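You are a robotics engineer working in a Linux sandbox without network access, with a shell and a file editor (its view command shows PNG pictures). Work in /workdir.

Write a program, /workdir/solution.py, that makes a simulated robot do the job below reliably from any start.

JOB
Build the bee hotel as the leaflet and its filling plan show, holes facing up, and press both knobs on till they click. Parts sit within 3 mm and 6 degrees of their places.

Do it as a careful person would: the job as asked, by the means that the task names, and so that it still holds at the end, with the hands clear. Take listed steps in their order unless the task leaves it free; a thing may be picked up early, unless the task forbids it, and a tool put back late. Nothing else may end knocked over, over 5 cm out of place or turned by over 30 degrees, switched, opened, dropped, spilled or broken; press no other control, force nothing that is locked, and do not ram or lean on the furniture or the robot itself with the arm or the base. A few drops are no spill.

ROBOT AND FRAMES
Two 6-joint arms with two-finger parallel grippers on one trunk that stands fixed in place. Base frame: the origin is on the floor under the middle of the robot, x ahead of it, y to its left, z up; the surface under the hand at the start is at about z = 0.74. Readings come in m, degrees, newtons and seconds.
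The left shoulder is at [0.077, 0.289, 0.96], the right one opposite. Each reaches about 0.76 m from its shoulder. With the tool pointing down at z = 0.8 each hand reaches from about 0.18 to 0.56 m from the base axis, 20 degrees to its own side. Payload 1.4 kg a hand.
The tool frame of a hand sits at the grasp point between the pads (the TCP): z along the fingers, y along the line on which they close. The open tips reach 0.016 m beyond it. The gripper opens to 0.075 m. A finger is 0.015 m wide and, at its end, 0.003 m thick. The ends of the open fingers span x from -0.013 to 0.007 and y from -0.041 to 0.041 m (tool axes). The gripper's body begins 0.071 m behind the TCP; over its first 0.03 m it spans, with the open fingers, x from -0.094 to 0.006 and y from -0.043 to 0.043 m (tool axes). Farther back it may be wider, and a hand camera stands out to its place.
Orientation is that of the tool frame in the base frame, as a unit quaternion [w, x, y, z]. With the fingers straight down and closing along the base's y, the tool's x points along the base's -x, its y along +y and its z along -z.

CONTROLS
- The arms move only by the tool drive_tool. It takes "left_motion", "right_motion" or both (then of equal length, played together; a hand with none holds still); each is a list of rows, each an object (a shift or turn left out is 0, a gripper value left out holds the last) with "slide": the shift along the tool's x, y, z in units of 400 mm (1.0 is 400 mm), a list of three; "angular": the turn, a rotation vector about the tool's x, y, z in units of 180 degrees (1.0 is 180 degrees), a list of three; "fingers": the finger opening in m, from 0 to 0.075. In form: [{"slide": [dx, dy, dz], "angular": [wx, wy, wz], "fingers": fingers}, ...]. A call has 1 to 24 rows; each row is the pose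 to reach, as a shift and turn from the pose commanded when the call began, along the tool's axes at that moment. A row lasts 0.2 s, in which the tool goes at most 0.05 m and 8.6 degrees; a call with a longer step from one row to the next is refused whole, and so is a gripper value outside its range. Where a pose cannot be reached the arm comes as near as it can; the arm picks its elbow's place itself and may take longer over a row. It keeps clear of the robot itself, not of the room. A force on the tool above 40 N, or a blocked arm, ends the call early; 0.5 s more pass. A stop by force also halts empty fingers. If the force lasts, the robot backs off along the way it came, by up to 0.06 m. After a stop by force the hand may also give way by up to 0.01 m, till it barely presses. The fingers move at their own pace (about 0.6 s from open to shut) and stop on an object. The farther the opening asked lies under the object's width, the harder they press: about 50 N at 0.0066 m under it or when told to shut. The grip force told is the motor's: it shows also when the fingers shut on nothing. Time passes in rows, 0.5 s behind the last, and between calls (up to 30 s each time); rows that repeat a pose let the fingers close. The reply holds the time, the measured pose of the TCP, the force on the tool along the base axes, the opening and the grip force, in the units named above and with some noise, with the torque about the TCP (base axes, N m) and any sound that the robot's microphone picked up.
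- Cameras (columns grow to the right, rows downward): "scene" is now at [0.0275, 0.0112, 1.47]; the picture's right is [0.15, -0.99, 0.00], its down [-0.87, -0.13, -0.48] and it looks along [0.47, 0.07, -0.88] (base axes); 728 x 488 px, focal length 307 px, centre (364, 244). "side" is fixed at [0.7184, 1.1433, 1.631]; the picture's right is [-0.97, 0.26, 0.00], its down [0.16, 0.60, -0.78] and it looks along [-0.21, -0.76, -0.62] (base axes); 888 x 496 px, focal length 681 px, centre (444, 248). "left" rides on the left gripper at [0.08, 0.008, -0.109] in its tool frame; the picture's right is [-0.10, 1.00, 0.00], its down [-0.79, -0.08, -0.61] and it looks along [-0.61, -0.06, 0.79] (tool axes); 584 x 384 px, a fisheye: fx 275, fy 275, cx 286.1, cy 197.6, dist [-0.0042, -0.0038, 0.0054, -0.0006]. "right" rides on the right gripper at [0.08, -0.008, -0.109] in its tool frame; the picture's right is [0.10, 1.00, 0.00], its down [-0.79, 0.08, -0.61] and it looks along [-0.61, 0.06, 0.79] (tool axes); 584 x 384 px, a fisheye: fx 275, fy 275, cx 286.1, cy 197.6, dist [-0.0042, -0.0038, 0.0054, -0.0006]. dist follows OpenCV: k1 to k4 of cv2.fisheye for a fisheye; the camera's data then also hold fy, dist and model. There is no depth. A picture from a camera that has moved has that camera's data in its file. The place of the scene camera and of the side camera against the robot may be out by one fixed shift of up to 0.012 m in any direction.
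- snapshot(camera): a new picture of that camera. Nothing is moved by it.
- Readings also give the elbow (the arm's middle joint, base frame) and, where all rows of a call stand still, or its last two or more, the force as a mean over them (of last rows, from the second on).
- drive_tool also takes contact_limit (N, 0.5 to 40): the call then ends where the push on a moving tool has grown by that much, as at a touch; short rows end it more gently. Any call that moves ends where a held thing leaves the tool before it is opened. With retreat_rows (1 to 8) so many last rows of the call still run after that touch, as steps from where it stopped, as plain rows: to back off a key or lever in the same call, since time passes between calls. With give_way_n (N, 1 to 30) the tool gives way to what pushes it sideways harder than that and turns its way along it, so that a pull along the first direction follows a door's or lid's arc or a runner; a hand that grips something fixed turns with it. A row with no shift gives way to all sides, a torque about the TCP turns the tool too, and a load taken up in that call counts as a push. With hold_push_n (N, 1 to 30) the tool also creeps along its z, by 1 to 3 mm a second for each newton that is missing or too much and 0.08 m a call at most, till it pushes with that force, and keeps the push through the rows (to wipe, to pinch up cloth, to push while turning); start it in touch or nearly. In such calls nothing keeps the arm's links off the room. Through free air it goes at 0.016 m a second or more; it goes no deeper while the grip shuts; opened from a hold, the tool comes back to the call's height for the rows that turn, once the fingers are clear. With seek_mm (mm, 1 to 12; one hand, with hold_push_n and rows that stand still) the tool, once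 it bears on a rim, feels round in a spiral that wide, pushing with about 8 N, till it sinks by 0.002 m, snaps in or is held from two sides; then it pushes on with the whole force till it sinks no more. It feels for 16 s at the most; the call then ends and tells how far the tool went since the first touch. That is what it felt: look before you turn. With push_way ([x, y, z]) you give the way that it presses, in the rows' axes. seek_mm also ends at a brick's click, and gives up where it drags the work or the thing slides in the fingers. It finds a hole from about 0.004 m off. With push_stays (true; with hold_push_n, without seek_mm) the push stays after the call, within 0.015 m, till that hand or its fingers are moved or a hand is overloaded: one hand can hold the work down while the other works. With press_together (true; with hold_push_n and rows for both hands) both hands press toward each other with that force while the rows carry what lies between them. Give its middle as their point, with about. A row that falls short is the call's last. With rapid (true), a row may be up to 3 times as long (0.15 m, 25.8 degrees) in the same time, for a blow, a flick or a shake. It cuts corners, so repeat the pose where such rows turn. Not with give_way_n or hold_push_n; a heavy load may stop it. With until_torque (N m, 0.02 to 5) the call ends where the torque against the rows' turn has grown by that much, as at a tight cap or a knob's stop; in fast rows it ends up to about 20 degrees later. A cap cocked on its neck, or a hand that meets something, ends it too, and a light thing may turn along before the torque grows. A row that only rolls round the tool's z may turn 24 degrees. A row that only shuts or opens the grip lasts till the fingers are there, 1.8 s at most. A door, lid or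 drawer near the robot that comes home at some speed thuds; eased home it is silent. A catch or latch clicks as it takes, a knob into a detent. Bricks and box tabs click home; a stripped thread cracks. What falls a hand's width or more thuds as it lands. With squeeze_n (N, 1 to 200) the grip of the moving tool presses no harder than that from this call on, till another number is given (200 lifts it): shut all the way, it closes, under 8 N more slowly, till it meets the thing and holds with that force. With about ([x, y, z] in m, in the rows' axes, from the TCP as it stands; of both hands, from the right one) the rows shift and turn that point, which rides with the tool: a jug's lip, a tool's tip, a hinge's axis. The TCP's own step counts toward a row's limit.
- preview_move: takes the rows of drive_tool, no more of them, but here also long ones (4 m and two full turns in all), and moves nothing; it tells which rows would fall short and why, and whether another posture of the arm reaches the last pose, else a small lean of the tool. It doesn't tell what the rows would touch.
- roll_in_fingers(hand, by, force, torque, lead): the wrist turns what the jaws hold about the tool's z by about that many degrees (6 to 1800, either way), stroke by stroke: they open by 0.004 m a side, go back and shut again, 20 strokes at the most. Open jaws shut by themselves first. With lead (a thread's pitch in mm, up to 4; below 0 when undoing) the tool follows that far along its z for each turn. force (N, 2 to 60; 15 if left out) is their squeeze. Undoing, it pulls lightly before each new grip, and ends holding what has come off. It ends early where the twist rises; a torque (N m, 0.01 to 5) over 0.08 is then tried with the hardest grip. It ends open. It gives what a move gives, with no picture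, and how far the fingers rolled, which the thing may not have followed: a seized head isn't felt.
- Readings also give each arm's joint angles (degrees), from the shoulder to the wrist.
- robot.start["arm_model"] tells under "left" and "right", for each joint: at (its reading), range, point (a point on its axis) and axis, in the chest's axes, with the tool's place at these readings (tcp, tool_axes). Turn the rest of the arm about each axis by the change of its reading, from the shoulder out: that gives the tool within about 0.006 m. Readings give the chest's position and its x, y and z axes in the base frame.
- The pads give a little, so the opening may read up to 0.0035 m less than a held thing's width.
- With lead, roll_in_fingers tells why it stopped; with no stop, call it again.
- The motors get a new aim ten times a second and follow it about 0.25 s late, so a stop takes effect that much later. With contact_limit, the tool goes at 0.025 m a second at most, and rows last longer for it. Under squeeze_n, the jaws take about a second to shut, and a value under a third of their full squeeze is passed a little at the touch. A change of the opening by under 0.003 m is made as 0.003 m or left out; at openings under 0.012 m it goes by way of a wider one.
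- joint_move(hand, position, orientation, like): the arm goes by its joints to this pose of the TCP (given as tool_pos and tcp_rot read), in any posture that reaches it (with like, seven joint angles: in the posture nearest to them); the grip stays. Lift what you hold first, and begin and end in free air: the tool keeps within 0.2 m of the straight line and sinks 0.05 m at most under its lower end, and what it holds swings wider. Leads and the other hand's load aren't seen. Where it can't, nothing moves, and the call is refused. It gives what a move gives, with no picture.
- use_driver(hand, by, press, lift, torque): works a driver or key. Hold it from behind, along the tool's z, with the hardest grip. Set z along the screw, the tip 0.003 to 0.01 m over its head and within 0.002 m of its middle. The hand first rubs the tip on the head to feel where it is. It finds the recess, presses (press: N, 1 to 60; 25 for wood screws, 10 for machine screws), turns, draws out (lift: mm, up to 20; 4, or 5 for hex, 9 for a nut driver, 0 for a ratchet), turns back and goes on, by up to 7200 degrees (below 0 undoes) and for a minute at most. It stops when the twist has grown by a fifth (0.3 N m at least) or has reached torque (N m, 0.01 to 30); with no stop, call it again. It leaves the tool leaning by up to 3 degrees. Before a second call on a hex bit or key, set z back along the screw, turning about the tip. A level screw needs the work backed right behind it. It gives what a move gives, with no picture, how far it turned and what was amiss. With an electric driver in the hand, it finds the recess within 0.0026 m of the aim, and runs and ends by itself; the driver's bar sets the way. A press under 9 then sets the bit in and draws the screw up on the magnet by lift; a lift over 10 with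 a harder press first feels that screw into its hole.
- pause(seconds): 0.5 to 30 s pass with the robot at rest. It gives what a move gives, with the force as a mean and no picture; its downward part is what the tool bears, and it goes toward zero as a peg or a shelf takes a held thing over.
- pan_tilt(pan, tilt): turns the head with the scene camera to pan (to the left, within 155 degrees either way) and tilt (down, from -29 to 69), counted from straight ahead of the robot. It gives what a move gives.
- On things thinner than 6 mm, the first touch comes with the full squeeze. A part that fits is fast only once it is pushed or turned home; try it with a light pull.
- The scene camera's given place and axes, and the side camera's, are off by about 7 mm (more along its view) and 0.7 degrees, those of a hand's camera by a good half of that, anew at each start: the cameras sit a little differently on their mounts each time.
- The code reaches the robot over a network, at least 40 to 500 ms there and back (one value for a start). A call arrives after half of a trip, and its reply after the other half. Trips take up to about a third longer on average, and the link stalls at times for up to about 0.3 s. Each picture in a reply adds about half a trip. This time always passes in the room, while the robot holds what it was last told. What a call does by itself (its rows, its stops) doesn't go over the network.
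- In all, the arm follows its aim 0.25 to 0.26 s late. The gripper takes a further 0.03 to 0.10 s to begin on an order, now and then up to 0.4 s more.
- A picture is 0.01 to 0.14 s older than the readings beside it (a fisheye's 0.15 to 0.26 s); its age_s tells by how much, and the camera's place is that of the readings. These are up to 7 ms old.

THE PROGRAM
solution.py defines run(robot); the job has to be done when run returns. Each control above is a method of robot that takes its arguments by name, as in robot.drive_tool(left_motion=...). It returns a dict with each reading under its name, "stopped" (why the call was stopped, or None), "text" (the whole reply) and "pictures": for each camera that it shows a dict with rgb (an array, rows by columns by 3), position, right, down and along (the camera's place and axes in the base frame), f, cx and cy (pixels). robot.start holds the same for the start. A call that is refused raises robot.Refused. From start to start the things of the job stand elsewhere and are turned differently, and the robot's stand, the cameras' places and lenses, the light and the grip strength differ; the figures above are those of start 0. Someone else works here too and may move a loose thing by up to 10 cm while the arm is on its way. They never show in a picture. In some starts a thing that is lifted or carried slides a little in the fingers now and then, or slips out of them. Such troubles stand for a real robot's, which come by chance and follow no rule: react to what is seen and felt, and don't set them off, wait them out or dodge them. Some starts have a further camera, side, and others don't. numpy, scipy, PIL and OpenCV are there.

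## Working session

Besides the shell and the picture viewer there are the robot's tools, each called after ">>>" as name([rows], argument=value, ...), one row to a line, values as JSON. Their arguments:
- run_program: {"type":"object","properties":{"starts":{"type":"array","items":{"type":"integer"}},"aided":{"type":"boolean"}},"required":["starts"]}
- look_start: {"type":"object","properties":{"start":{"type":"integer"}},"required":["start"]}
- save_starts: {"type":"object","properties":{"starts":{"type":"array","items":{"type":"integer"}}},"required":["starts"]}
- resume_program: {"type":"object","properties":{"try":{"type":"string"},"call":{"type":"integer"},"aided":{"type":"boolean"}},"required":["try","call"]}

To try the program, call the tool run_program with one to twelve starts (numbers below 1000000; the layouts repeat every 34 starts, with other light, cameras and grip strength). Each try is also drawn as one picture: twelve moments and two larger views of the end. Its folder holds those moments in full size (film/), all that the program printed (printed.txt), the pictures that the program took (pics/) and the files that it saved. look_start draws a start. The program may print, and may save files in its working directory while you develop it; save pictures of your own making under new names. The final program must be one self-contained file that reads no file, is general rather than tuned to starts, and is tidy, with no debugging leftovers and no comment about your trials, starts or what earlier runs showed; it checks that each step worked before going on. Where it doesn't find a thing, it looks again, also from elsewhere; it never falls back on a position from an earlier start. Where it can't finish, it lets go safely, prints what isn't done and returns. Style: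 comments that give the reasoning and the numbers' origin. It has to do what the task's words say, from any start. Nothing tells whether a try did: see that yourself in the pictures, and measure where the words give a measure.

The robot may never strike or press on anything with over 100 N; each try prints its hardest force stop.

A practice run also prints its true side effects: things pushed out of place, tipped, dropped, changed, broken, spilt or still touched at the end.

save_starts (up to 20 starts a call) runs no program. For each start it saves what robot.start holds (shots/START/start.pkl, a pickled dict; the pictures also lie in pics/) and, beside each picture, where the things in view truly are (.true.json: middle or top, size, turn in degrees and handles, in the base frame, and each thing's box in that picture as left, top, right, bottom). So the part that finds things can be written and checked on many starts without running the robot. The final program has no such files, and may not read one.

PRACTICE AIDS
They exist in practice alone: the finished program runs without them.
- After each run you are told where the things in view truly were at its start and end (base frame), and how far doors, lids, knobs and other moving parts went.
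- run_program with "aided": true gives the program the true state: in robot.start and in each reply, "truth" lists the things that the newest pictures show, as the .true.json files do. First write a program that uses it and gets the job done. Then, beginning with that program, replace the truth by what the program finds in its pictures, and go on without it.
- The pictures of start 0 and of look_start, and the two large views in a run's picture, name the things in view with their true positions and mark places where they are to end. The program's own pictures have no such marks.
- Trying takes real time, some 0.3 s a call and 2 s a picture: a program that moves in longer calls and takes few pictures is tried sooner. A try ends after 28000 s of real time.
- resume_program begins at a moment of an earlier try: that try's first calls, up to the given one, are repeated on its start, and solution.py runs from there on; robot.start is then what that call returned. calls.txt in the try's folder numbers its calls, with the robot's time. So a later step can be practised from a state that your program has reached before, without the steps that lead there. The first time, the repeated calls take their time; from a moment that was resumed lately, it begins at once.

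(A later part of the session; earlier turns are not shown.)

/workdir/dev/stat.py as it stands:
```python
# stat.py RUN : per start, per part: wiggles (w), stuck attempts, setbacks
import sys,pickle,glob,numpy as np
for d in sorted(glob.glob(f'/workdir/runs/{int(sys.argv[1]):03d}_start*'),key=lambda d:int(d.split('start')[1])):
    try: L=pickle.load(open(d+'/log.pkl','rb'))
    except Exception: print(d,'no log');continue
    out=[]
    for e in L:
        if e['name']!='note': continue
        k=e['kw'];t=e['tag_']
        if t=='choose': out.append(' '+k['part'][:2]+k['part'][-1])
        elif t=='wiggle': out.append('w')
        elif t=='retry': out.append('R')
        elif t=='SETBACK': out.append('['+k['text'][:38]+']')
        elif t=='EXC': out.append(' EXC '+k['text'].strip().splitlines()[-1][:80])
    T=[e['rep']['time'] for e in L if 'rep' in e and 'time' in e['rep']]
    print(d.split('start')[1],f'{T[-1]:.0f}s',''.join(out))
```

>>> run_program(starts=[138,130,136,144,145,147,148,150,151,152,153,154])

```text
start 138: the program ran to its end; ended at 1514 s after 504 calls; force stops 0; side effects: none; picture: runs/026_start138/film.png
truly, at the start (base frame, m): long divider middle [0.204, -0.471, 0.776], turned -90.0 degrees; short divider middle [0.29, -0.471, 0.776], turned -90.0 degrees; long divider middle [0.247, -0.471, 0.776], turned -90.0 degrees; short divider middle [0.333, -0.471, 0.776], turned -90.0 degrees; drilled block middle [0.411, -0.562, 0.782], turned -5.0 degrees; clay block middle [0.442, 0.013, 0.782], turned 5.0 degrees; drilled block middle [0.38, -0.625, 0.782], turned -89.0 degrees; reed bundle middle [0.484, -0.536, 0.782], turned -163.0 degrees; drilled log middle [0.431, -0.316, 0.783], turned -82.0 degrees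; reed bundle middle [0.465, -0.409, 0.782], turned 145.0 degrees; drilled log middle [0.353, 0.299, 0.783], turned 34.0 degrees; reed bundle middle [0.527, -0.319, 0.782], turned -144.0 degrees; drilled block middle [0.551, 0.186, 0.782], turned -174.0 degrees; bird guard middle [0.284, 0.128, 0.754], turned -90.0 degrees; red knob middle [0.582, 0.257, 0.751], turned 141.0 degrees; red knob middle [0.223, 0.368, 0.751], turned 53.0 degrees
truly, at the end (base frame, m): long divider middle [0.389, -0.15, 0.778], turned 90.0 degrees; short divider middle [0.36, -0.121, 0.778], turned 0.0 degrees; long divider middle [0.331, -0.15, 0.778], turned 90.0 degrees; short divider middle [0.36, -0.179, 0.778], turned 0.0 degrees; drilled block middle [0.419, -0.209, 0.79], turned 180.0 degrees; clay block middle [0.303, -0.151, 0.79], turned 0.0 degrees; drilled block middle [0.303, -0.209, 0.79], turned 90.0 degrees; reed bundle middle [0.419, -0.152, 0.79], turned 11.0 degrees; drilled log middle [0.359, -0.149, 0.79], turned -160.0 degrees; reed bundle middle [0.359, -0.208, 0.79], turned 177.0 degrees; drilled log middle [0.419, -0.091, 0.791], turned -96.0 degrees; reed bundle middle [0.361, -0.093, 0.79], turned 28.0 degrees; drilled block middle [0.303, -0.092, 0.79], turned 90.0 degrees; bird guard middle [0.36, -0.151, 0.859], turned -90.0 degrees; red knob middle [0.36, -0.044, 0.869], turned 106.0 degrees; red knob middle [0.36, -0.256, 0.869], turned 157.0 degrees
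clay and drilled blocks: block 1 is not where it was
The bee hotel is built and both knobs have clicked.

start 130: the program ran to its end; ended at 1456 s after 479 calls; force stops 0; side effects: none; picture: runs/026_start130/film.png
truly, at the start (base frame, m): long divider middle [0.256, -0.29, 0.776], turned -90.0 degrees; short divider middle [0.342, -0.29, 0.776], turned -90.0 degrees; long divider middle [0.299, -0.29, 0.776], turned -90.0 degrees; short divider middle [0.385, -0.29, 0.776], turned -90.0 degrees; drilled block middle [0.467, -0.209, 0.782], turned -35.0 degrees; clay block middle [0.592, 0.281, 0.782], turned 92.0 degrees; drilled block middle [0.35, -0.425, 0.782], turned 57.0 degrees; reed bundle middle [0.517, -0.461, 0.782], turned -4.0 degrees; drilled log middle [0.476, -0.365, 0.783], turned -82.0 degrees; reed bundle middle [0.437, -0.485, 0.782], turned 88.0 degrees; drilled log middle [0.573, 0.443, 0.783], turned 135.0 degrees; reed bundle middle [0.55, -0.193, 0.782], turned -84.0 degrees; drilled block middle [0.491, 0.172, 0.782], turned -174.0 degrees; bird guard middle [0.347, 0.286, 0.754], turned -95.0 degrees; red knob middle [0.331, 0.473, 0.751], turned -46.0 degrees; red knob middle [0.569, 0.163, 0.751], turned 41.0 degrees
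truly, at the end (base frame, m): long divider middle [0.439, 0.0, 0.778], turned -90.0 degrees; short divider middle [0.41, 0.028, 0.778], turned -1.0 degrees; long divider middle [0.381, 0.0, 0.778], turned 90.0 degrees; short divider middle [0.41, -0.029, 0.778], turned 180.0 degrees; drilled block middle [0.468, -0.058, 0.79], turned -90.0 degrees; clay block middle [0.351, 0.001, 0.79], turned 0.0 degrees; drilled block middle [0.352, -0.059, 0.79], turned -180.0 degrees; reed bundle middle [0.467, -0.001, 0.79], turned 100.0 degrees; drilled log middle [0.408, 0.0, 0.79], turned -45.0 degrees; reed bundle middle [0.411, 0.058, 0.79], turned -135.0 degrees; drilled log middle [0.467, 0.059, 0.791], turned 139.0 degrees; reed bundle middle [0.411, -0.057, 0.79], turned -81.0 degrees; drilled block middle [0.351, 0.059, 0.79], turned -180.0 degrees; bird guard middle [0.409, 0.0, 0.859], turned 90.0 degrees; red knob middle [0.41, 0.106, 0.869], turned -90.0 degrees; red knob middle [0.41, -0.106, 0.869], turned -6.0 degrees
The bee hotel is built and both knobs have clicked.

start 136: the program ran to its end; ended at 1484 s after 484 calls; force stops 0; side effects: none; picture: runs/026_start136/film.png
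truly, at the start (base frame, m): long divider middle [0.337, -0.184, 0.776], turned -97.0 degrees; short divider middle [0.422, -0.195, 0.776], turned -97.0 degrees; long divider middle [0.379, -0.19, 0.776], turned -97.0 degrees; short divider middle [0.465, -0.201, 0.776], turned -97.0 degrees; drilled block middle [0.592, -0.358, 0.782], turned 135.0 degrees; clay block middle [0.533, 0.27, 0.782], turned -15.0 degrees; drilled block middle [0.298, -0.368, 0.782], turned 44.0 degrees; reed bundle middle [0.487, -0.397, 0.782], turned 177.0 degrees; drilled log middle [0.267, -0.095, 0.783], turned 101.0 degrees; reed bundle middle [0.54, -0.222, 0.782], turned -109.0 degrees; drilled log middle [0.392, 0.527, 0.783], turned 60.0 degrees; reed bundle middle [0.271, 0.012, 0.782], turned -3.0 degrees; drilled block middle [0.554, 0.378, 0.782], turned 103.0 degrees; bird guard middle [0.372, 0.339, 0.754], turned -94.0 degrees; red knob middle [0.472, 0.537, 0.751], turned 63.0 degrees; red knob middle [0.244, 0.335, 0.751], turned 92.0 degrees
truly, at the end (base frame, m): long divider middle [0.439, 0.05, 0.778], turned -90.0 degrees; short divider middle [0.41, 0.078, 0.778], turned -179.0 degrees; long divider middle [0.38, 0.049, 0.778], turned -90.0 degrees; short divider middle [0.41, 0.021, 0.778], turned -180.0 degrees; drilled block middle [0.468, -0.007, 0.79], turned -179.0 degrees; clay block middle [0.352, 0.049, 0.79], turned -90.0 degrees; drilled block middle [0.351, -0.008, 0.79], turned 90.0 degrees; reed bundle middle [0.411, 0.107, 0.79], turned -141.0 degrees; drilled log middle [0.408, 0.049, 0.79], turned -133.0 degrees; reed bundle middle [0.409, -0.007, 0.79], turned -10.0 degrees; drilled log middle [0.467, 0.109, 0.791], turned -53.0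 degrees; reed bundle middle [0.468, 0.05, 0.79], turned -20.0 degrees; drilled block middle [0.352, 0.107, 0.79], turned 0.0 degrees; bird guard middle [0.41, 0.05, 0.859], turned 90.0 degrees; red knob middle [0.41, -0.056, 0.869], turned -34.0 degrees; red knob middle [0.41, 0.156, 0.869], turned 95.0 degrees
The bee hotel is built and both knobs have clicked.

start 144: the program ran to its end; ended at 1634 s after 511 calls; force stops 0; side effects: none; picture: runs/026_start144/film.png
truly, at the start (base frame, m): long divider middle [0.298, -0.309, 0.776], turned -86.0 degrees; short divider middle [0.384, -0.302, 0.776], turned -86.0 degrees; long divider middle [0.341, -0.305, 0.776], turned -86.0 degrees; short divider middle [0.427, -0.299, 0.776], turned -86.0 degrees; drilled block middle [0.37, -0.17, 0.782], turned -53.0 degrees; clay block middle [0.572, 0.176, 0.782], turned 68.0 degrees; drilled block middle [0.361, -0.455, 0.782], turned 59.0 degrees; reed bundle middle [0.537, -0.302, 0.782], turned -145.0 degrees; drilled log middle [0.509, -0.226, 0.783], turned -21.0 degrees; reed bundle middle [0.629, -0.283, 0.782], turned -27.0 degrees; drilled log middle [0.659, 0.267, 0.783], turned 42.0 degrees; reed bundle middle [0.539, -0.431, 0.782], turned 94.0 degrees; drilled block middle [0.444, 0.508, 0.782], turned 7.0 degrees; bird guard middle [0.41, 0.297, 0.754], turned -101.0 degrees; red knob middle [0.576, 0.386, 0.751], turned 39.0 degrees; red knob middle [0.625, 0.469, 0.751], turned -27.0 degrees
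truly, at the end (base frame, m): long divider middle [0.489, -0.001, 0.778], turned 90.0 degrees; short divider middle [0.46, 0.028, 0.778], turned 0.0 degrees; long divider middle [0.43, -0.001, 0.778], turned -90.0 degrees; short divider middle [0.46, -0.029, 0.778], turned -180.0 degrees; drilled block middle [0.518, -0.059, 0.79], turned 89.0 degrees; clay block middle [0.402, -0.001, 0.79], turned 0.0 degrees; drilled block middle [0.402, -0.059, 0.79], turned 180.0 degrees; reed bundle middle [0.459, 0.058, 0.79], turned -27.0 degrees; drilled log middle [0.46, 0.0, 0.79], turned -102.0 degrees; reed bundle middle [0.46, -0.058, 0.79], turned -47.0 degrees; drilled log middle [0.518, 0.057, 0.791], turned -13.0 degrees; reed bundle middle [0.518, 0.0, 0.79], turned -141.0 degrees; drilled block middle [0.402, 0.057, 0.79], turned -90.0 degrees; bird guard middle [0.46, -0.001, 0.859], turned 90.0 degrees; red knob middle [0.46, 0.106, 0.869], turned -42.0 degrees; red knob middle [0.46, -0.106, 0.869], turned -127.0 degrees
The bee hotel is built and both knobs have clicked.

start 145: the program ran to its end; ended at 1344 s after 481 calls; force stops 0; side effects: none; picture: runs/026_start145/film.png
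truly, at the start (base frame, m): long divider middle [0.205, -0.397, 0.776], turned -75.0 degrees; short divider middle [0.289, -0.375, 0.776], turned -75.0 degrees; long divider middle [0.247, -0.386, 0.776], turned -75.0 degrees; short divider middle [0.33, -0.364, 0.776], turned -75.0 degrees; drilled block middle [0.543, -0.38, 0.782], turned -99.0 degrees; clay block middle [0.212, -0.133, 0.782], turned -55.0 degrees; drilled block middle [0.396, -0.536, 0.782], turned -123.0 degrees; reed bundle middle [0.319, -0.561, 0.782], turned -144.0 degrees; drilled log middle [0.189, -0.239, 0.783], turned 77.0 degrees; reed bundle middle [0.44, -0.412, 0.782], turned -162.0 degrees; drilled log middle [0.439, 0.083, 0.783], turned 41.0 degrees; reed bundle middle [0.421, -0.299, 0.782], turned -99.0 degrees; drilled block middle [0.53, 0.276, 0.782], turned -20.0 degrees; bird guard middle [0.268, 0.201, 0.754], turned -97.0 degrees; red knob middle [0.521, 0.112, 0.751], turned 69.0 degrees; red knob middle [0.37, 0.371, 0.751], turned -168.0 degrees
truly, at the end (base frame, m): long divider middle [0.331, -0.1, 0.778], turned 90.0 degrees; short divider middle [0.361, -0.071, 0.778], turned 0.0 degrees; long divider middle [0.389, -0.1, 0.778], turned 90.0 degrees; short divider middle [0.36, -0.129, 0.778], turned 0.0 degrees; drilled block middle [0.303, -0.159, 0.79], turned 0.0 degrees; clay block middle [0.303, -0.099, 0.79], turned 0.0 degrees; drilled block middle [0.419, -0.159, 0.79], turned 90.0 degrees; reed bundle middle [0.361, -0.159, 0.79], turned -80.0 degrees; drilled log middle [0.418, -0.043, 0.791], turned -135.0 degrees; reed bundle middle [0.417, -0.1, 0.79], turned -160.0 degrees; drilled log middle [0.36, -0.099, 0.79], turned 136.0 degrees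; reed bundle middle [0.359, -0.042, 0.79], turned -14.0 degrees; drilled block middle [0.301, -0.042, 0.79], turned 0.0 degrees; bird guard middle [0.361, -0.101, 0.859], turned -90.0 degrees; red knob middle [0.36, -0.206, 0.869], turned 27.0 degrees; red knob middle [0.36, 0.006, 0.869], turned 55.0 degrees
The bee hotel is built and both knobs have clicked.

start 147: the program ran to its end; ended at 1433 s after 496 calls; force stops 0; side effects: none; picture: runs/026_start147/film.png
truly, at the start (base frame, m): long divider middle [0.279, -0.376, 0.776], turned -92.0 degrees; short divider middle [0.365, -0.38, 0.776], turned -92.0 degrees; long divider middle [0.322, -0.378, 0.776], turned -92.0 degrees; short divider middle [0.408, -0.382, 0.776], turned -92.0 degrees; drilled block middle [0.475, -0.519, 0.782], turned 105.0 degrees; clay block middle [0.549, 0.149, 0.782], turned 129.0 degrees; drilled block middle [0.411, -0.251, 0.782], turned -106.0 degrees; reed bundle middle [0.605, -0.426, 0.782], turned 0.0 degrees; drilled log middle [0.485, -0.284, 0.783], turned 11.0 degrees; reed bundle middle [0.527, -0.396, 0.782], turned -51.0 degrees; drilled log middle [0.538, 0.23, 0.783], turned -117.0 degrees; reed bundle middle [0.594, -0.232, 0.782], turned 161.0 degrees; drilled block middle [0.572, 0.372, 0.782], turned 152.0 degrees; bird guard middle [0.346, 0.237, 0.754], turned -90.0 degrees; red knob middle [0.493, 0.444, 0.751], turned 173.0 degrees; red knob middle [0.67, 0.255, 0.751], turned -120.0 degrees
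truly, at the end (base frame, m): long divider middle [0.489, -0.05, 0.778], turned 90.0 degrees; short divider middle [0.46, -0.02, 0.778], turned -1.0 degrees; long divider middle [0.43, -0.049, 0.778], turned 90.0 degrees; short divider middle [0.46, -0.078, 0.778], turned 0.0 degrees; drilled block middle [0.517, -0.107, 0.79], turned -180.0 degrees; clay block middle [0.402, -0.048, 0.79], turned 90.0 degrees; drilled block middle [0.402, -0.109, 0.79], turned 0.0 degrees; reed bundle middle [0.461, -0.109, 0.79], turned 37.0 degrees; drilled log middle [0.458, -0.048, 0.79], turned 42.0 degrees; reed bundle middle [0.46, 0.009, 0.79], turned -13.0 degrees; drilled log middle [0.516, 0.009, 0.791], turned 158.0 degrees; reed bundle middle [0.517, -0.049, 0.79], turned -103.0 degrees; drilled block middle [0.402, 0.009, 0.79], turned 91.0 degrees; bird guard middle [0.46, -0.051, 0.859], turned -90.0 degrees; red knob middle [0.46, 0.056, 0.869], turned 68.0 degrees; red knob middle [0.46, -0.156, 0.869], turned -170.0 degrees
The bee hotel is built and both knobs have clicked.

start 148: the program ran to its end; ended at 1420 s after 497 calls; force stops 0; side effects: none; picture: runs/026_start148/film.png
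truly, at the start (base frame, m): long divider middle [0.232, -0.237, 0.776], turned -86.0 degrees; short divider middle [0.318, -0.231, 0.776], turned -86.0 degrees; long divider middle [0.275, -0.234, 0.776], turned -86.0 degrees; short divider middle [0.361, -0.229, 0.776], turned -86.0 degrees; drilled block middle [0.583, -0.419, 0.782], turned 26.0 degrees; clay block middle [0.499, 0.218, 0.782], turned 61.0 degrees; drilled block middle [0.292, -0.462, 0.782], turned -2.0 degrees; reed bundle middle [0.59, -0.199, 0.782], turned -53.0 degrees; drilled log middle [0.363, -0.484, 0.783], turned 123.0 degrees; reed bundle middle [0.586, -0.311, 0.782], turned 96.0 degrees; drilled log middle [0.529, 0.329, 0.783], turned 102.0 degrees; reed bundle middle [0.416, -0.364, 0.782], turned -141.0 degrees; drilled block middle [0.687, 0.408, 0.782], turned -39.0 degrees; bird guard middle [0.317, 0.287, 0.754], turned -99.0 degrees; red knob middle [0.52, 0.434, 0.751], turned 156.0 degrees; red knob middle [0.576, 0.239, 0.751], turned -148.0 degrees
truly, at the end (base frame, m): long divider middle [0.439, 0.0, 0.778], turned 90.0 degrees; short divider middle [0.41, 0.029, 0.778], turned -179.0 degrees; long divider middle [0.381, -0.001, 0.778], turned -90.0 degrees; short divider middle [0.411, -0.029, 0.778], turned -179.0 degrees; drilled block middle [0.351, 0.059, 0.79], turned 90.0 degrees; clay block middle [0.351, -0.002, 0.79], turned 0.0 degrees; drilled block middle [0.467, -0.059, 0.79], turned 0.0 degrees; reed bundle middle [0.467, 0.001, 0.79], turned 36.0 degrees; drilled log middle [0.41, 0.0, 0.79], turned 179.0 degrees; reed bundle middle [0.411, -0.057, 0.79], turned 124.0 degrees; drilled log middle [0.466, 0.059, 0.791], turned 81.0 degrees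; reed bundle middle [0.411, 0.059, 0.79], turned -8.0 degrees; drilled block middle [0.352, -0.058, 0.79], turned -180.0 degrees; bird guard middle [0.41, 0.001, 0.859], turned 90.0 degrees; red knob middle [0.41, 0.106, 0.869], turned 38.0 degrees; red knob middle [0.41, -0.106, 0.869], turned -127.0 degrees
The bee hotel is built and both knobs have clicked.

start 150: the program ran to its end; ended at 1439 s after 526 calls; force stops 0; side effects: none; picture: runs/026_start150/film.png
truly, at the start (base frame, m): long divider middle [0.294, -0.431, 0.776], turned -78.0 degrees; short divider middle [0.378, -0.414, 0.776], turned -78.0 degrees; long divider middle [0.336, -0.422, 0.776], turned -78.0 degrees; short divider middle [0.42, -0.405, 0.776], turned -78.0 degrees; drilled block middle [0.408, -0.541, 0.782], turned 140.0 degrees; clay block middle [0.532, 0.079, 0.782], turned -111.0 degrees; drilled block middle [0.625, -0.584, 0.782], turned 22.0 degrees; reed bundle middle [0.574, -0.393, 0.782], turned -65.0 degrees; drilled log middle [0.321, -0.089, 0.783], turned 100.0 degrees; reed bundle middle [0.531, -0.282, 0.782], turned -58.0 degrees; drilled log middle [0.632, 0.227, 0.783], turned -101.0 degrees; reed bundle middle [0.614, -0.303, 0.782], turned -76.0 degrees; drilled block middle [0.556, 0.259, 0.782], turned 96.0 degrees; bird guard middle [0.375, 0.186, 0.754], turned 77.0 degrees; red knob middle [0.373, 0.392, 0.751], turned -30.0 degrees; red knob middle [0.542, 0.16, 0.751], turned 154.0 degrees
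truly, at the end (base frame, m): long divider middle [0.489, -0.1, 0.778], turned 90.0 degrees; short divider middle [0.46, -0.071, 0.778], turned 0.0 degrees; long divider middle [0.431, -0.1, 0.778], turned 90.0 degrees; short divider middle [0.46, -0.129, 0.778], turned 0.0 degrees; drilled block middle [0.402, -0.159, 0.79], turned 180.0 degrees; clay block middle [0.403, -0.099, 0.79], turned 180.0 degrees; drilled block middle [0.517, -0.157, 0.79], turned 90.0 degrees; reed bundle middle [0.517, -0.101, 0.79], turned 56.0 degrees; drilled log middle [0.459, -0.099, 0.79], turned 90.0 degrees; reed bundle middle [0.459, -0.041, 0.79], turned -87.0 degrees; drilled log middle [0.517, -0.042, 0.791], turned -120.0 degrees; reed bundle middle [0.461, -0.159, 0.79], turned -78.0 degrees; drilled block middle [0.403, -0.042, 0.79], turned 89.0 degrees; bird guard middle [0.459, -0.1, 0.859], turned 90.0 degrees; red knob middle [0.46, 0.006, 0.869], turned -34.0 degrees; red knob middle [0.46, -0.206, 0.869], turned -165.0 degrees
knobs: knob 1 is not where it was
The bee hotel is built and both knobs have clicked.

start 151: the program ran to its end; ended at 1510 s after 469 calls; force stops 0; side effects: none; picture: runs/026_start151/film.png
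truly, at the start (base frame, m): long divider middle [0.237, -0.351, 0.776], turned -89.0 degrees; short divider middle [0.323, -0.349, 0.776], turned -89.0 degrees; long divider middle [0.28, -0.35, 0.776], turned -89.0 degrees; short divider middle [0.366, -0.348, 0.776], turned -89.0 degrees; drilled block middle [0.447, -0.395, 0.782], turned 33.0 degrees; clay block middle [0.456, 0.384, 0.782], turned -10.0 degrees; drilled block middle [0.342, -0.485, 0.782], turned -26.0 degrees; reed bundle middle [0.551, -0.498, 0.782], turned -125.0 degrees; drilled log middle [0.476, -0.284, 0.783], turned -155.0 degrees; reed bundle middle [0.439, -0.503, 0.782], turned 51.0 degrees; drilled log middle [0.503, 0.48, 0.783], turned 9.0 degrees; reed bundle middle [0.235, -0.22, 0.782], turned -106.0 degrees; drilled block middle [0.564, 0.384, 0.782], turned 50.0 degrees; bird guard middle [0.45, 0.212, 0.754], turned -86.0 degrees; red knob middle [0.311, 0.45, 0.751], turned 84.0 degrees; red knob middle [0.578, 0.183, 0.751], turned 72.0 degrees
truly, at the end (base frame, m): long divider middle [0.439, -0.049, 0.778], turned 90.0 degrees; short divider middle [0.41, -0.021, 0.778], turned 0.0 degrees; long divider middle [0.381, -0.05, 0.778], turned -90.0 degrees; short divider middle [0.41, -0.078, 0.778], turned 0.0 degrees; drilled block middle [0.467, -0.107, 0.79], turned 90.0 degrees; clay block middle [0.353, -0.049, 0.79], turned -90.0 degrees; drilled block middle [0.353, -0.109, 0.79], turned 90.0 degrees; reed bundle middle [0.411, -0.109, 0.79], turned -126.0 degrees; drilled log middle [0.409, -0.049, 0.79], turned -121.0 degrees; reed bundle middle [0.409, 0.008, 0.79], turned -168.0 degrees; drilled log middle [0.466, 0.008, 0.791], turned -97.0 degrees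; reed bundle middle [0.467, -0.049, 0.79], turned 48.0 degrees; drilled block middle [0.352, 0.009, 0.79], turned -89.0 degrees; bird guard middle [0.41, -0.049, 0.859], turned -90.0 degrees; red knob middle [0.41, 0.056, 0.869], turned -52.0 degrees; red knob middle [0.41, -0.156, 0.869], turned 69.0 degrees
The bee hotel is built and both knobs have clicked.

start 152: the program ran to its end; ended at 1701 s after 559 calls; force stops 0; side effects: none; picture: runs/026_start152/film.png
truly, at the start (base frame, m): long divider middle [0.306, -0.29, 0.776], turned -90.0 degrees; short divider middle [0.392, -0.29, 0.776], turned -90.0 degrees; long divider middle [0.349, -0.29, 0.776], turned -90.0 degrees; short divider middle [0.435, -0.29, 0.776], turned -90.0 degrees; drilled block middle [0.622, -0.444, 0.782], turned -38.0 degrees; clay block middle [0.553, 0.167, 0.782], turned -176.0 degrees; drilled block middle [0.402, -0.427, 0.782], turned -66.0 degrees; reed bundle middle [0.614, -0.36, 0.782], turned -151.0 degrees; drilled log middle [0.428, -0.157, 0.783], turned 75.0 degrees; reed bundle middle [0.503, -0.221, 0.782], turned 16.0 degrees; drilled log middle [0.517, 0.361, 0.783], turned -175.0 degrees; reed bundle middle [0.623, -0.24, 0.782], turned -134.0 degrees; drilled block middle [0.632, 0.31, 0.782], turned -115.0 degrees; bird guard middle [0.353, 0.31, 0.754], turned -86.0 degrees; red knob middle [0.56, 0.439, 0.751], turned -99.0 degrees; red knob middle [0.418, 0.514, 0.751], turned 160.0 degrees
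truly, at the end (base frame, m): long divider middle [0.488, 0.0, 0.778], turned -90.0 degrees; short divider middle [0.46, 0.029, 0.778], turned 179.0 degrees; long divider middle [0.431, 0.001, 0.778], turned -90.0 degrees; short divider middle [0.46, -0.029, 0.778], turned 179.0 degrees; drilled block middle [0.519, -0.059, 0.79], turned -1.0 degrees; clay block middle [0.401, 0.001, 0.79], turned 180.0 degrees; drilled block middle [0.402, -0.057, 0.79], turned 90.0 degrees; reed bundle middle [0.46, 0.058, 0.79], turned -89.0 degrees; drilled log middle [0.46, 0.0, 0.79], turned 22.0 degrees; reed bundle middle [0.459, -0.058, 0.79], turned 129.0 degrees; drilled log middle [0.517, 0.058, 0.791], turned 145.0 degrees; reed bundle middle [0.518, 0.0, 0.79], turned -70.0 degrees; drilled block middle [0.402, 0.059, 0.79], turned 180.0 degrees; bird guard middle [0.46, 0.0, 0.859], turned -90.0 degrees; red knob middle [0.46, 0.106, 0.869], turned -140.0 degrees; red knob middle [0.46, -0.106, 0.869], turned 168.0 degrees
long dividers: the right arm's move was cut short (stopped in row 7 (right hand): the held thing left the tool)
logs: log 1 is not where it was
bird guard: the left arm's move was cut short (stopped in row 14 (left hand): the held thing left the tool)
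The bee hotel is built and both knobs have clicked.

start 153: the program ran to its end; ended at 1465 s after 480 calls; force stops 0; side effects: none; picture: runs/026_start153/film.png
truly, at the start (base frame, m): long divider middle [0.262, -0.362, 0.776], turned -98.0 degrees; short divider middle [0.347, -0.374, 0.776], turned -98.0 degrees; long divider middle [0.304, -0.368, 0.776], turned -98.0 degrees; short divider middle [0.389, -0.38, 0.776], turned -98.0 degrees; drilled block middle [0.444, -0.508, 0.782], turned -112.0 degrees; clay block middle [0.53, 0.082, 0.782], turned 66.0 degrees; drilled block middle [0.488, -0.363, 0.782], turned -75.0 degrees; reed bundle middle [0.5, -0.441, 0.782], turned -91.0 degrees; drilled log middle [0.463, -0.279, 0.783], turned -81.0 degrees; reed bundle middle [0.545, -0.269, 0.782], turned -11.0 degrees; drilled log middle [0.514, 0.176, 0.783], turned 118.0 degrees; reed bundle middle [0.264, -0.542, 0.782], turned 168.0 degrees; drilled block middle [0.65, 0.243, 0.782], turned -28.0 degrees; bird guard middle [0.356, 0.197, 0.754], turned -102.0 degrees; red knob middle [0.585, 0.433, 0.751], turned -113.0 degrees; red knob middle [0.311, 0.465, 0.751], turned -40.0 degrees
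truly, at the end (base frame, m): long divider middle [0.439, -0.099, 0.778], turned 90.0 degrees; short divider middle [0.41, -0.071, 0.778], turned 0.0 degrees; long divider middle [0.381, -0.099, 0.778], turned -90.0 degrees; short divider middle [0.41, -0.128, 0.778], turned 0.0 degrees; drilled block middle [0.468, -0.157, 0.79], turned 0.0 degrees; clay block middle [0.353, -0.099, 0.79], turned 0.0 degrees; drilled block middle [0.353, -0.043, 0.79], turned 90.0 degrees; reed bundle middle [0.41, -0.041, 0.79], turned -48.0 degrees; drilled log middle [0.409, -0.099, 0.79], turned -63.0 degrees; reed bundle middle [0.411, -0.159, 0.79], turned 89.0 degrees; drilled log middle [0.467, -0.041, 0.791], turned 67.0 degrees; reed bundle middle [0.469, -0.1, 0.79], turned -35.0 degrees; drilled block middle [0.352, -0.157, 0.79], turned -90.0 degrees; bird guard middle [0.41, -0.1, 0.859], turned -90.0 degrees; red knob middle [0.41, -0.206, 0.869], turned 134.0 degrees; red knob middle [0.41, 0.006, 0.869], turned 168.0 degrees
The bee hotel is built and both knobs have clicked.

start 154: the program ran to its end; ended at 1314 s after 473 calls; force stops 0; side effects: none; picture: runs/026_start154/film.png
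truly, at the start (base frame, m): long divider middle [0.246, -0.347, 0.776], turned -92.0 degrees; short divider middle [0.332, -0.35, 0.776], turned -92.0 degrees; long divider middle [0.289, -0.348, 0.776], turned -92.0 degrees; short divider middle [0.375, -0.351, 0.776], turned -92.0 degrees; drilled block middle [0.443, -0.375, 0.782], turned -64.0 degrees; clay block middle [0.524, 0.208, 0.782], turned 52.0 degrees; drilled block middle [0.576, -0.217, 0.782], turned 10.0 degrees; reed bundle middle [0.571, -0.439, 0.782], turned -43.0 degrees; drilled log middle [0.446, -0.261, 0.783], turned 25.0 degrees; reed bundle middle [0.549, -0.335, 0.782], turned 93.0 degrees; drilled log middle [0.523, 0.465, 0.783], turned -20.0 degrees; reed bundle middle [0.491, -0.551, 0.782], turned 113.0 degrees; drilled block middle [0.688, 0.242, 0.782], turned -17.0 degrees; bird guard middle [0.35, 0.217, 0.754], turned -99.0 degrees; red knob middle [0.344, 0.493, 0.751], turned 29.0 degrees; red knob middle [0.545, 0.346, 0.751], turned 49.0 degrees
truly, at the end (base frame, m): long divider middle [0.439, -0.049, 0.778], turned 90.0 degrees; short divider middle [0.411, -0.021, 0.778], turned 0.0 degrees; long divider middle [0.381, -0.049, 0.778], turned -90.0 degrees; short divider middle [0.409, -0.078, 0.778], turned 0.0 degrees; drilled block middle [0.469, -0.109, 0.79], turned 90.0 degrees; clay block middle [0.353, -0.049, 0.79], turned 0.0 degrees; drilled block middle [0.351, 0.009, 0.79], turned 90.0 degrees; reed bundle middle [0.411, -0.107, 0.79], turned -46.0 degrees; drilled log middle [0.409, -0.051, 0.79], turned 57.0 degrees; reed bundle middle [0.41, 0.008, 0.79], turned 160.0 degrees; drilled log middle [0.466, 0.008, 0.791], turned -93.0 degrees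; reed bundle middle [0.469, -0.049, 0.79], turned -105.0 degrees; drilled block middle [0.353, -0.106, 0.79], turned 0.0 degrees; bird guard middle [0.409, -0.051, 0.859], turned -90.0 degrees; red knob middle [0.41, -0.156, 0.869], turned -26.0 degrees; red knob middle [0.41, 0.056, 0.869], turned 31.0 degrees
reed bundles: reeds 2 is not where it was
The bee hotel is built and both knobs have clicked.
```

```bash
cd /workdir; export OMP_NUM_THREADS=1; python3 dev/stat.py 26 | cut -c1-260; for s in 138 130 136 144 145 147 148 150 151 152 153 154; do python3 dev/show.py 26 $s | grep -o "miss=.*"; done | cut -d= -f2 | sort -n | awk '{a[NR]=$1} END{print a[int(NR/2)],a[int(NR*.95)],a[NR-2],a[NR-1],a[NR]}'
```

```text
130 1456s  lo2w lo1 sh1 sh2 bl1 bl2 bl3 cly lo2 lo1 re1 re2 re3 gudw kn1w kn2wwRw
136 1484s  lo2 lo1 lo1 sh2 sh1 cly bl1 bl2 bl3 lo1 lo2 re3 re2 re1 gudw kn2 kn1
138 1514s  lo1 lo2 sh2ww sh1 cly bl1[block 1 is not where it was] bl1 bl2 bl3 lo2 lo1 re1 re2 re3 gud kn1w kn2 kn2
144 1634s  lo2wwRwwR lo1 sh2 sh1w cly bl1 bl3 bl2 lo2 lo1 re1 re2 re3 gud kn1w kn2
145 1344s  lo2 lo1 sh2 sh1w bl1 bl2 bl3 cly lo1 lo2 re1 re2 re3 gudw kn1w kn2 kn2
147 1433s  lo2 lo1 sh1 sh2 cly bl2 bl3 bl1 lo2 lo1 re1 re2 re3 gudw kn1w kn2 kn2w
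148 1420s  lo2 lo1 sh2 sh1 cly bl1 bl3 bl2 bl2 lo1 lo2 re2ww re1 re3 gud kn1w kn2
150 1439s  lo2 lo1 sh2 sh1 bl2 bl3 cly bl1 bl1 lo2 lo1 re1 re3 re2 gud kn1[knob 1 is not where it was] kn1w kn2 kn2
151 1509s  lo2 lo1 sh1 sh2 cly bl2 bl3 bl1 lo1 lo2 re2 re3 re1 gudww kn2 kn1w
152 1701s  lo2[the right arm's move was cut short (st] lo2 lo1wwR sh2 sh1 bl3 cly bl2wwR bl1 lo1[log 1 is not where it was] lo1 lo2 re2 re3 re1 gud[the left arm's move was cut short (sto] gudw kn1w kn2w
153 1464s  lo1 lo2 sh2 sh1 cly bl1 bl3 bl2 lo2 lo1 re1 re3 re2 gudw kn1 kn2 kn2
154 1314s  lo1 lo2 sh2 sh1 cly bl1 bl3 bl2 lo1 lo2 re1 re2[reeds 2 is not where it was] re2 re3 gud kn2 kn1w
1.8 3.2 4.0 4.3 5.0
```

View /workdir/runs/026_start152/film.png

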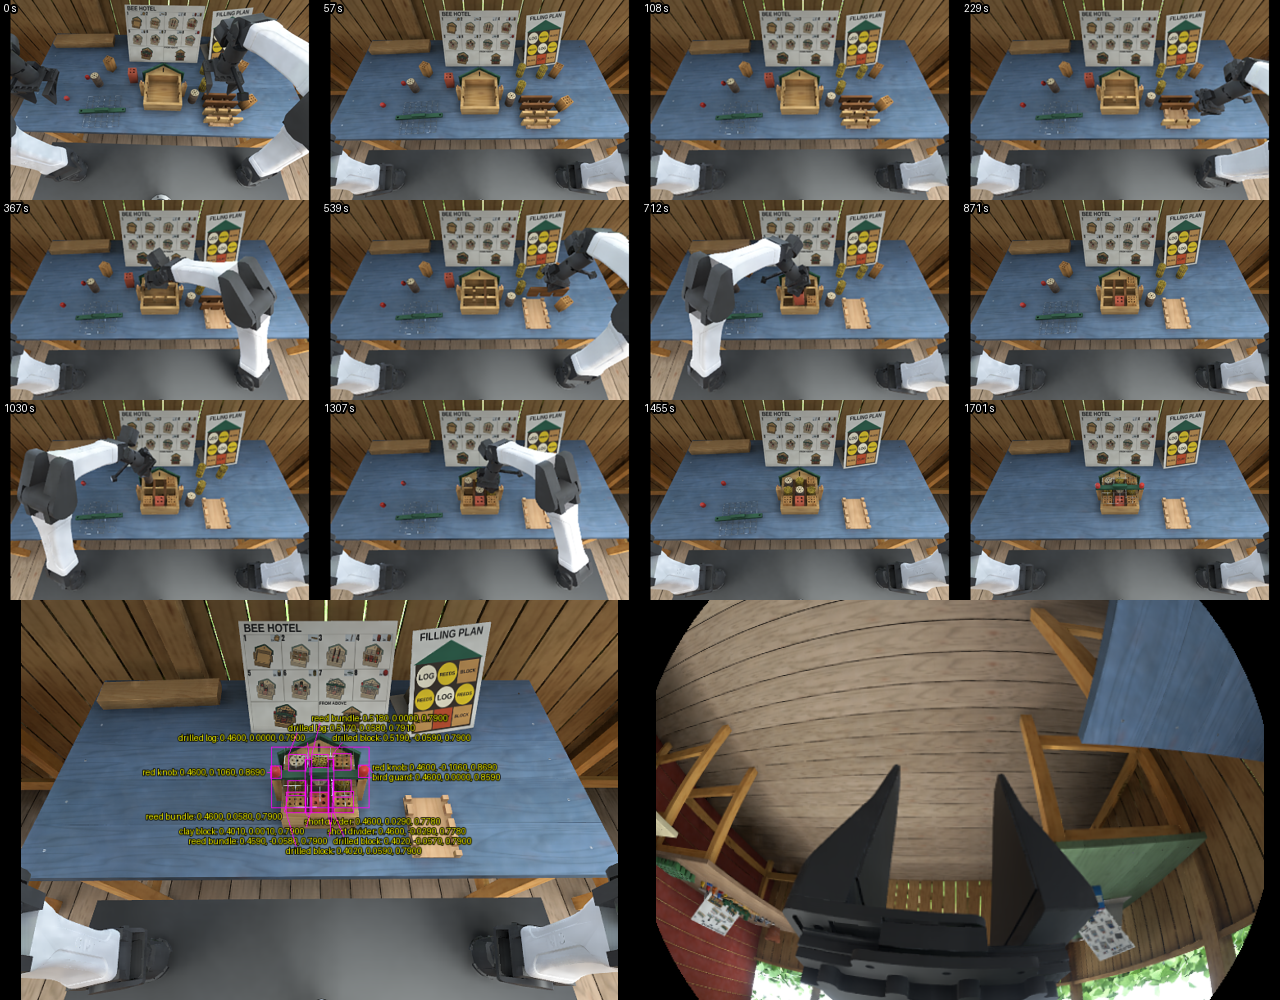

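```bash
cd /workdir; export OMP_NUM_THREADS=1; python3 dev/show.py 26 144 0 90 | cut -c1-130; python3 dev/show.py 26 152 | grep -B12 -A8 "retry" | cut -c1-130;  python3 dev/show.py 26 130 | grep -B15 -A12 "retry" | cut -c1-130
```

```text
8 p1s leaflet:0.91 plan:0.91 house:0.94 rack:0.91 guard:0.94 clay:0.86 reeds1:0.94 reeds2:0.97 reeds3:0.97 log1:0.88 log2:0.93 blo
11 p2l left:0.96 house:0.95 clay:0.86
16 p3r right:1.00 house:0.91 log2:0.94
19 choose long 2 hand=1 pitch=5.0 i=2 n=9 take=13.7 leave=13.7 to=house lie=1.0
22 p5r rack:0.86 long2:0.96 reeds2:0.91 block2:0.90 reeds3:0.95
24 p6r rack:0.83 long2:0.93
26 grip long 2 width=11.2 [-0.0 0.7 0.0 -0.3 0.1 -0.1]
29 p7r long2:0.81
29 held long 2 loose=False [-0.1 0.2 -0.1 0.1 0.4 -0.4]
29 p7r house:0.97
29 hover sides=(-1, 1) room=25.1
32 p8r long2:0.78
32 held long 2 loose=False [-0.1 -0.1 -0.1 -0.0 0.3 -0.5]
32 p8r house:0.98
33 trim trim=[-1.4 3.7 -3.7 4.0 0.9 -1.2] miss=1.6
33 at long 2 [4.3 -2.7 75.5 -22.3 -4.7 -0.7] force=[-0.1 -0.7 1.1]
40 at long 2 [-6.8 0.2 52.3 -0.7 1.5 -0.4] force=[-7.6 -4.9 2.5]
40 wiggle 
42 at long 2 [-2.9 2.6 53.6 0.1 0.9 -0.0] force=[-6.6 -6.4 1.0]
42 wiggle 
45 at long 2 [-3.4 0.8 54.2 0.3 0.4 0.0] force=[-7.3 -8.3 0.9]
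45 retry 
48 p9r long2:0.76
48 held long 2 loose=False [0.0 0.1 -0.3 0.1 0.1 -0.4]
48 p9r house:0.98
48 hover sides=(-1, 1) room=25.4
51 p10r long2:0.76
51 held long 2 loose=False [0.0 -0.0 -0.3 0.1 0.1 -0.4]
51 p10r house:0.97
52 trim trim=[-0.6 0.1 1.0 2.3 0.1 1.1] miss=1.7
52 at long 2 [5.0 -3.6 74.9 -22.2 -4.7 -0.9] force=[-0.2 0.2 1.2]
59 at long 2 [-7.5 1.4 52.0 -1.0 1.4 0.0] force=[-6.0 -3.9 3.2]
59 wiggle 
61 at long 2 [-2.0 3.2 54.3 0.1 0.5 0.3] force=[-2.2 -2.6 0.9]
61 wiggle 
64 at long 2 [-3.4 0.3 54.7 -0.1 0.4 0.2] force=[-2.7 -3.1 1.7]
64 retry 
67 p11r long2:0.69
67 held long 2 loose=False [0.3 0.1 -0.3 0.0 -0.3 -0.4]
67 p11r house:0.98
67 hover sides=(1, 1) room=25.7
70 p12r long2:0.75
70 held long 2 loose=False [0.3 -0.0 -0.3 0.0 -0.3 -0.4]
70 p12r house:0.98
71 trim trim=[-0.0 2.2 -0.3 -0.9 0.1 -1.0] miss=1.5
71 at long 2 [-3.4 -2.9 75.5 -22.1 4.4 1.0] force=[-3.3 -4.6 1.6]
78 at long 2 [0.3 1.4 38.2 0.2 -0.4 -0.2] force=[-6.9 -5.1 -2.7]
79 at long 2 [0.2 0.7 19.4 0.2 -0.2 -0.2] force=[0.1 1.3 2.1]
80 at long 2 [0.4 1.0 0.6 0.3 -0.3 -0.2] force=[0.4 2.2 1.9]
83 p13r house:0.96 long2:0.91
83 placed long 2 [0.0 0.0 -0.1 0.0 -0.0 -0.0]
88 choose long 1 hand=1 pitch=15.0 i=3 n=9 take=14.0 leave=4.9 to=house lie=1.0
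84 p18r long1:0.94
84 held long 1 loose=False [-0.7 0.2 -0.4 0.1 0.2 -0.2]
84 p18r house:0.93
85 trim trim=[-0.5 0.4 0.3 2.7 -0.9 -1.3] miss=1.9
85 at long 1 [4.9 -3.8 75.3 -22.3 -4.7 -0.7] force=[4.0 2.6 0.7]
94 at long 1 [-3.1 -1.0 53.7 -0.7 0.7 -0.7] force=[-5.5 -2.1 2.7]
94 wiggle 
97 at long 1 [-0.8 1.0 55.2 -0.0 0.2 0.1] force=[4.6 2.5 0.7]
97 wiggle 
100 at long 1 [3.8 2.3 52.7 -0.0 -0.5 0.3] force=[6.5 3.5 -1.0]
101 at long 1 [2.5 2.0 33.8 0.1 -0.0 0.2] force=[-0.1 -0.4 1.1]
102 at long 1 [2.6 1.9 19.9 0.0 -0.1 0.2] force=[2.8 0.6 3.4]
102 retry 
105 p19r long1:0.84
105 held long 1 loose=False [1.1 0.1 -0.0 0.0 -1.6 -0.3]
105 p19r house:0.97
105 hover sides=(1, 1) room=20.7
108 p20r long1:0.88
108 held long 1 loose=False [0.9 0.0 -0.4 0.0 -1.6 -0.2]
108 p20r house:0.93
109 trim trim=[-0.4 0.8 3.4 -1.0 1.6 -0.1] miss=3.0
--
246 hover sides=(1, -1) room=30.0
248 p50r block2:0.85
248 held block 2 loose=False [0.0 0.1 -3.8 0.1 0.2 0.0]
248 p50r house:0.94
249 trim trim=[-0.1 -1.3 -1.1 4.7 -2.5 -1.9] miss=1.8
249 at block 2 [-2.3 4.9 69.1 7.2 6.9 -0.1] force=[-2.7 -1.7 -1.6]
252 at block 2 [0.9 -1.1 43.1 0.1 0.0 -0.3] force=[6.5 3.5 -0.5]
252 wiggle 
254 at block 2 [2.0 -1.0 42.1 -0.1 -0.3 -0.5] force=[5.5 3.7 -1.0]
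254 wiggle 
257 at block 2 [1.6 -1.2 40.1 -0.0 -0.3 -0.4] force=[6.2 3.6 -1.6]
258 at block 2 [1.4 -1.3 23.2 -0.0 -0.3 -0.5] force=[0.3 1.2 1.3]
258 retry 
261 p51r block2:0.84
261 held block 2 loose=False [0.2 0.0 -3.9 0.0 0.1 0.0]
261 p51r house:0.88
261 hover sides=(-1, 1) room=30.0
263 p52r block2:0.80
263 held block 2 loose=False [0.4 0.0 -3.9 -0.0 0.0 -0.0]
263 p52r house:0.86
264 trim trim=[-0.5 0.5 -0.4 3.1 -1.0 0.4] miss=1.5
444 grip knob 2 width=22.6 [-0.1 -0.4 -0.0 -0.2 -0.1 -0.0]
447 p97l knob2:0.59
447 held knob 2 loose=False [0.1 0.0 -0.2 0.0 -0.0 -0.0]
447 p97l house:0.80
447 hover sides=(1, 1) room=17.0
449 p98l knob2:0.57
449 held knob 2 loose=False [0.0 0.0 -0.2 0.0 0.0 -0.0]
449 p98l house:0.80
450 trim trim=[0.0 -3.0 2.6 -0.5 0.4 -3.3] miss=1.4
450 at knob 2 [0.0 -0.6 14.7 -0.0 0.3 0.3] force=[-3.7 3.5 0.3]
451 at knob 2 [-0.2 0.3 10.0 0.0 0.1 0.2] force=[2.7 -3.4 4.5]
451 wiggle 
453 at knob 2 [-0.1 -1.1 11.2 -0.4 -0.5 -0.4] force=[4.5 -4.0 1.2]
453 wiggle 
456 at knob 2 [1.7 -0.2 12.1 -0.4 -0.6 -0.6] force=[6.7 -4.6 0.7]
456 retry 
459 p99l knob2:0.57
459 held knob 2 loose=False [0.0 -0.0 -0.2 0.0 0.0 0.0]
459 p99l house:0.84
459 hover sides=(1, -1) room=17.1
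461 p100l knob2:0.57
461 held knob 2 loose=False [0.0 -0.0 -0.3 0.0 0.0 -0.0]
461 p100l house:0.81
462 trim trim=[0.2 -0.2 0.3 -1.0 0.7 -0.9] miss=0.6
462 at knob 2 [-0.6 -0.1 15.8 0.0 0.2 0.0] force=[0.3 -1.0 2.5]
463 at knob 2 [-0.6 -0.2 10.7 0.1 0.3 0.0] force=[2.7 -2.6 6.2]
463 wiggle 
465 at knob 2 [-1.2 0.3 5.5 0.2 0.1 -0.2] force=[-7.4 8.0 -0.7]
```

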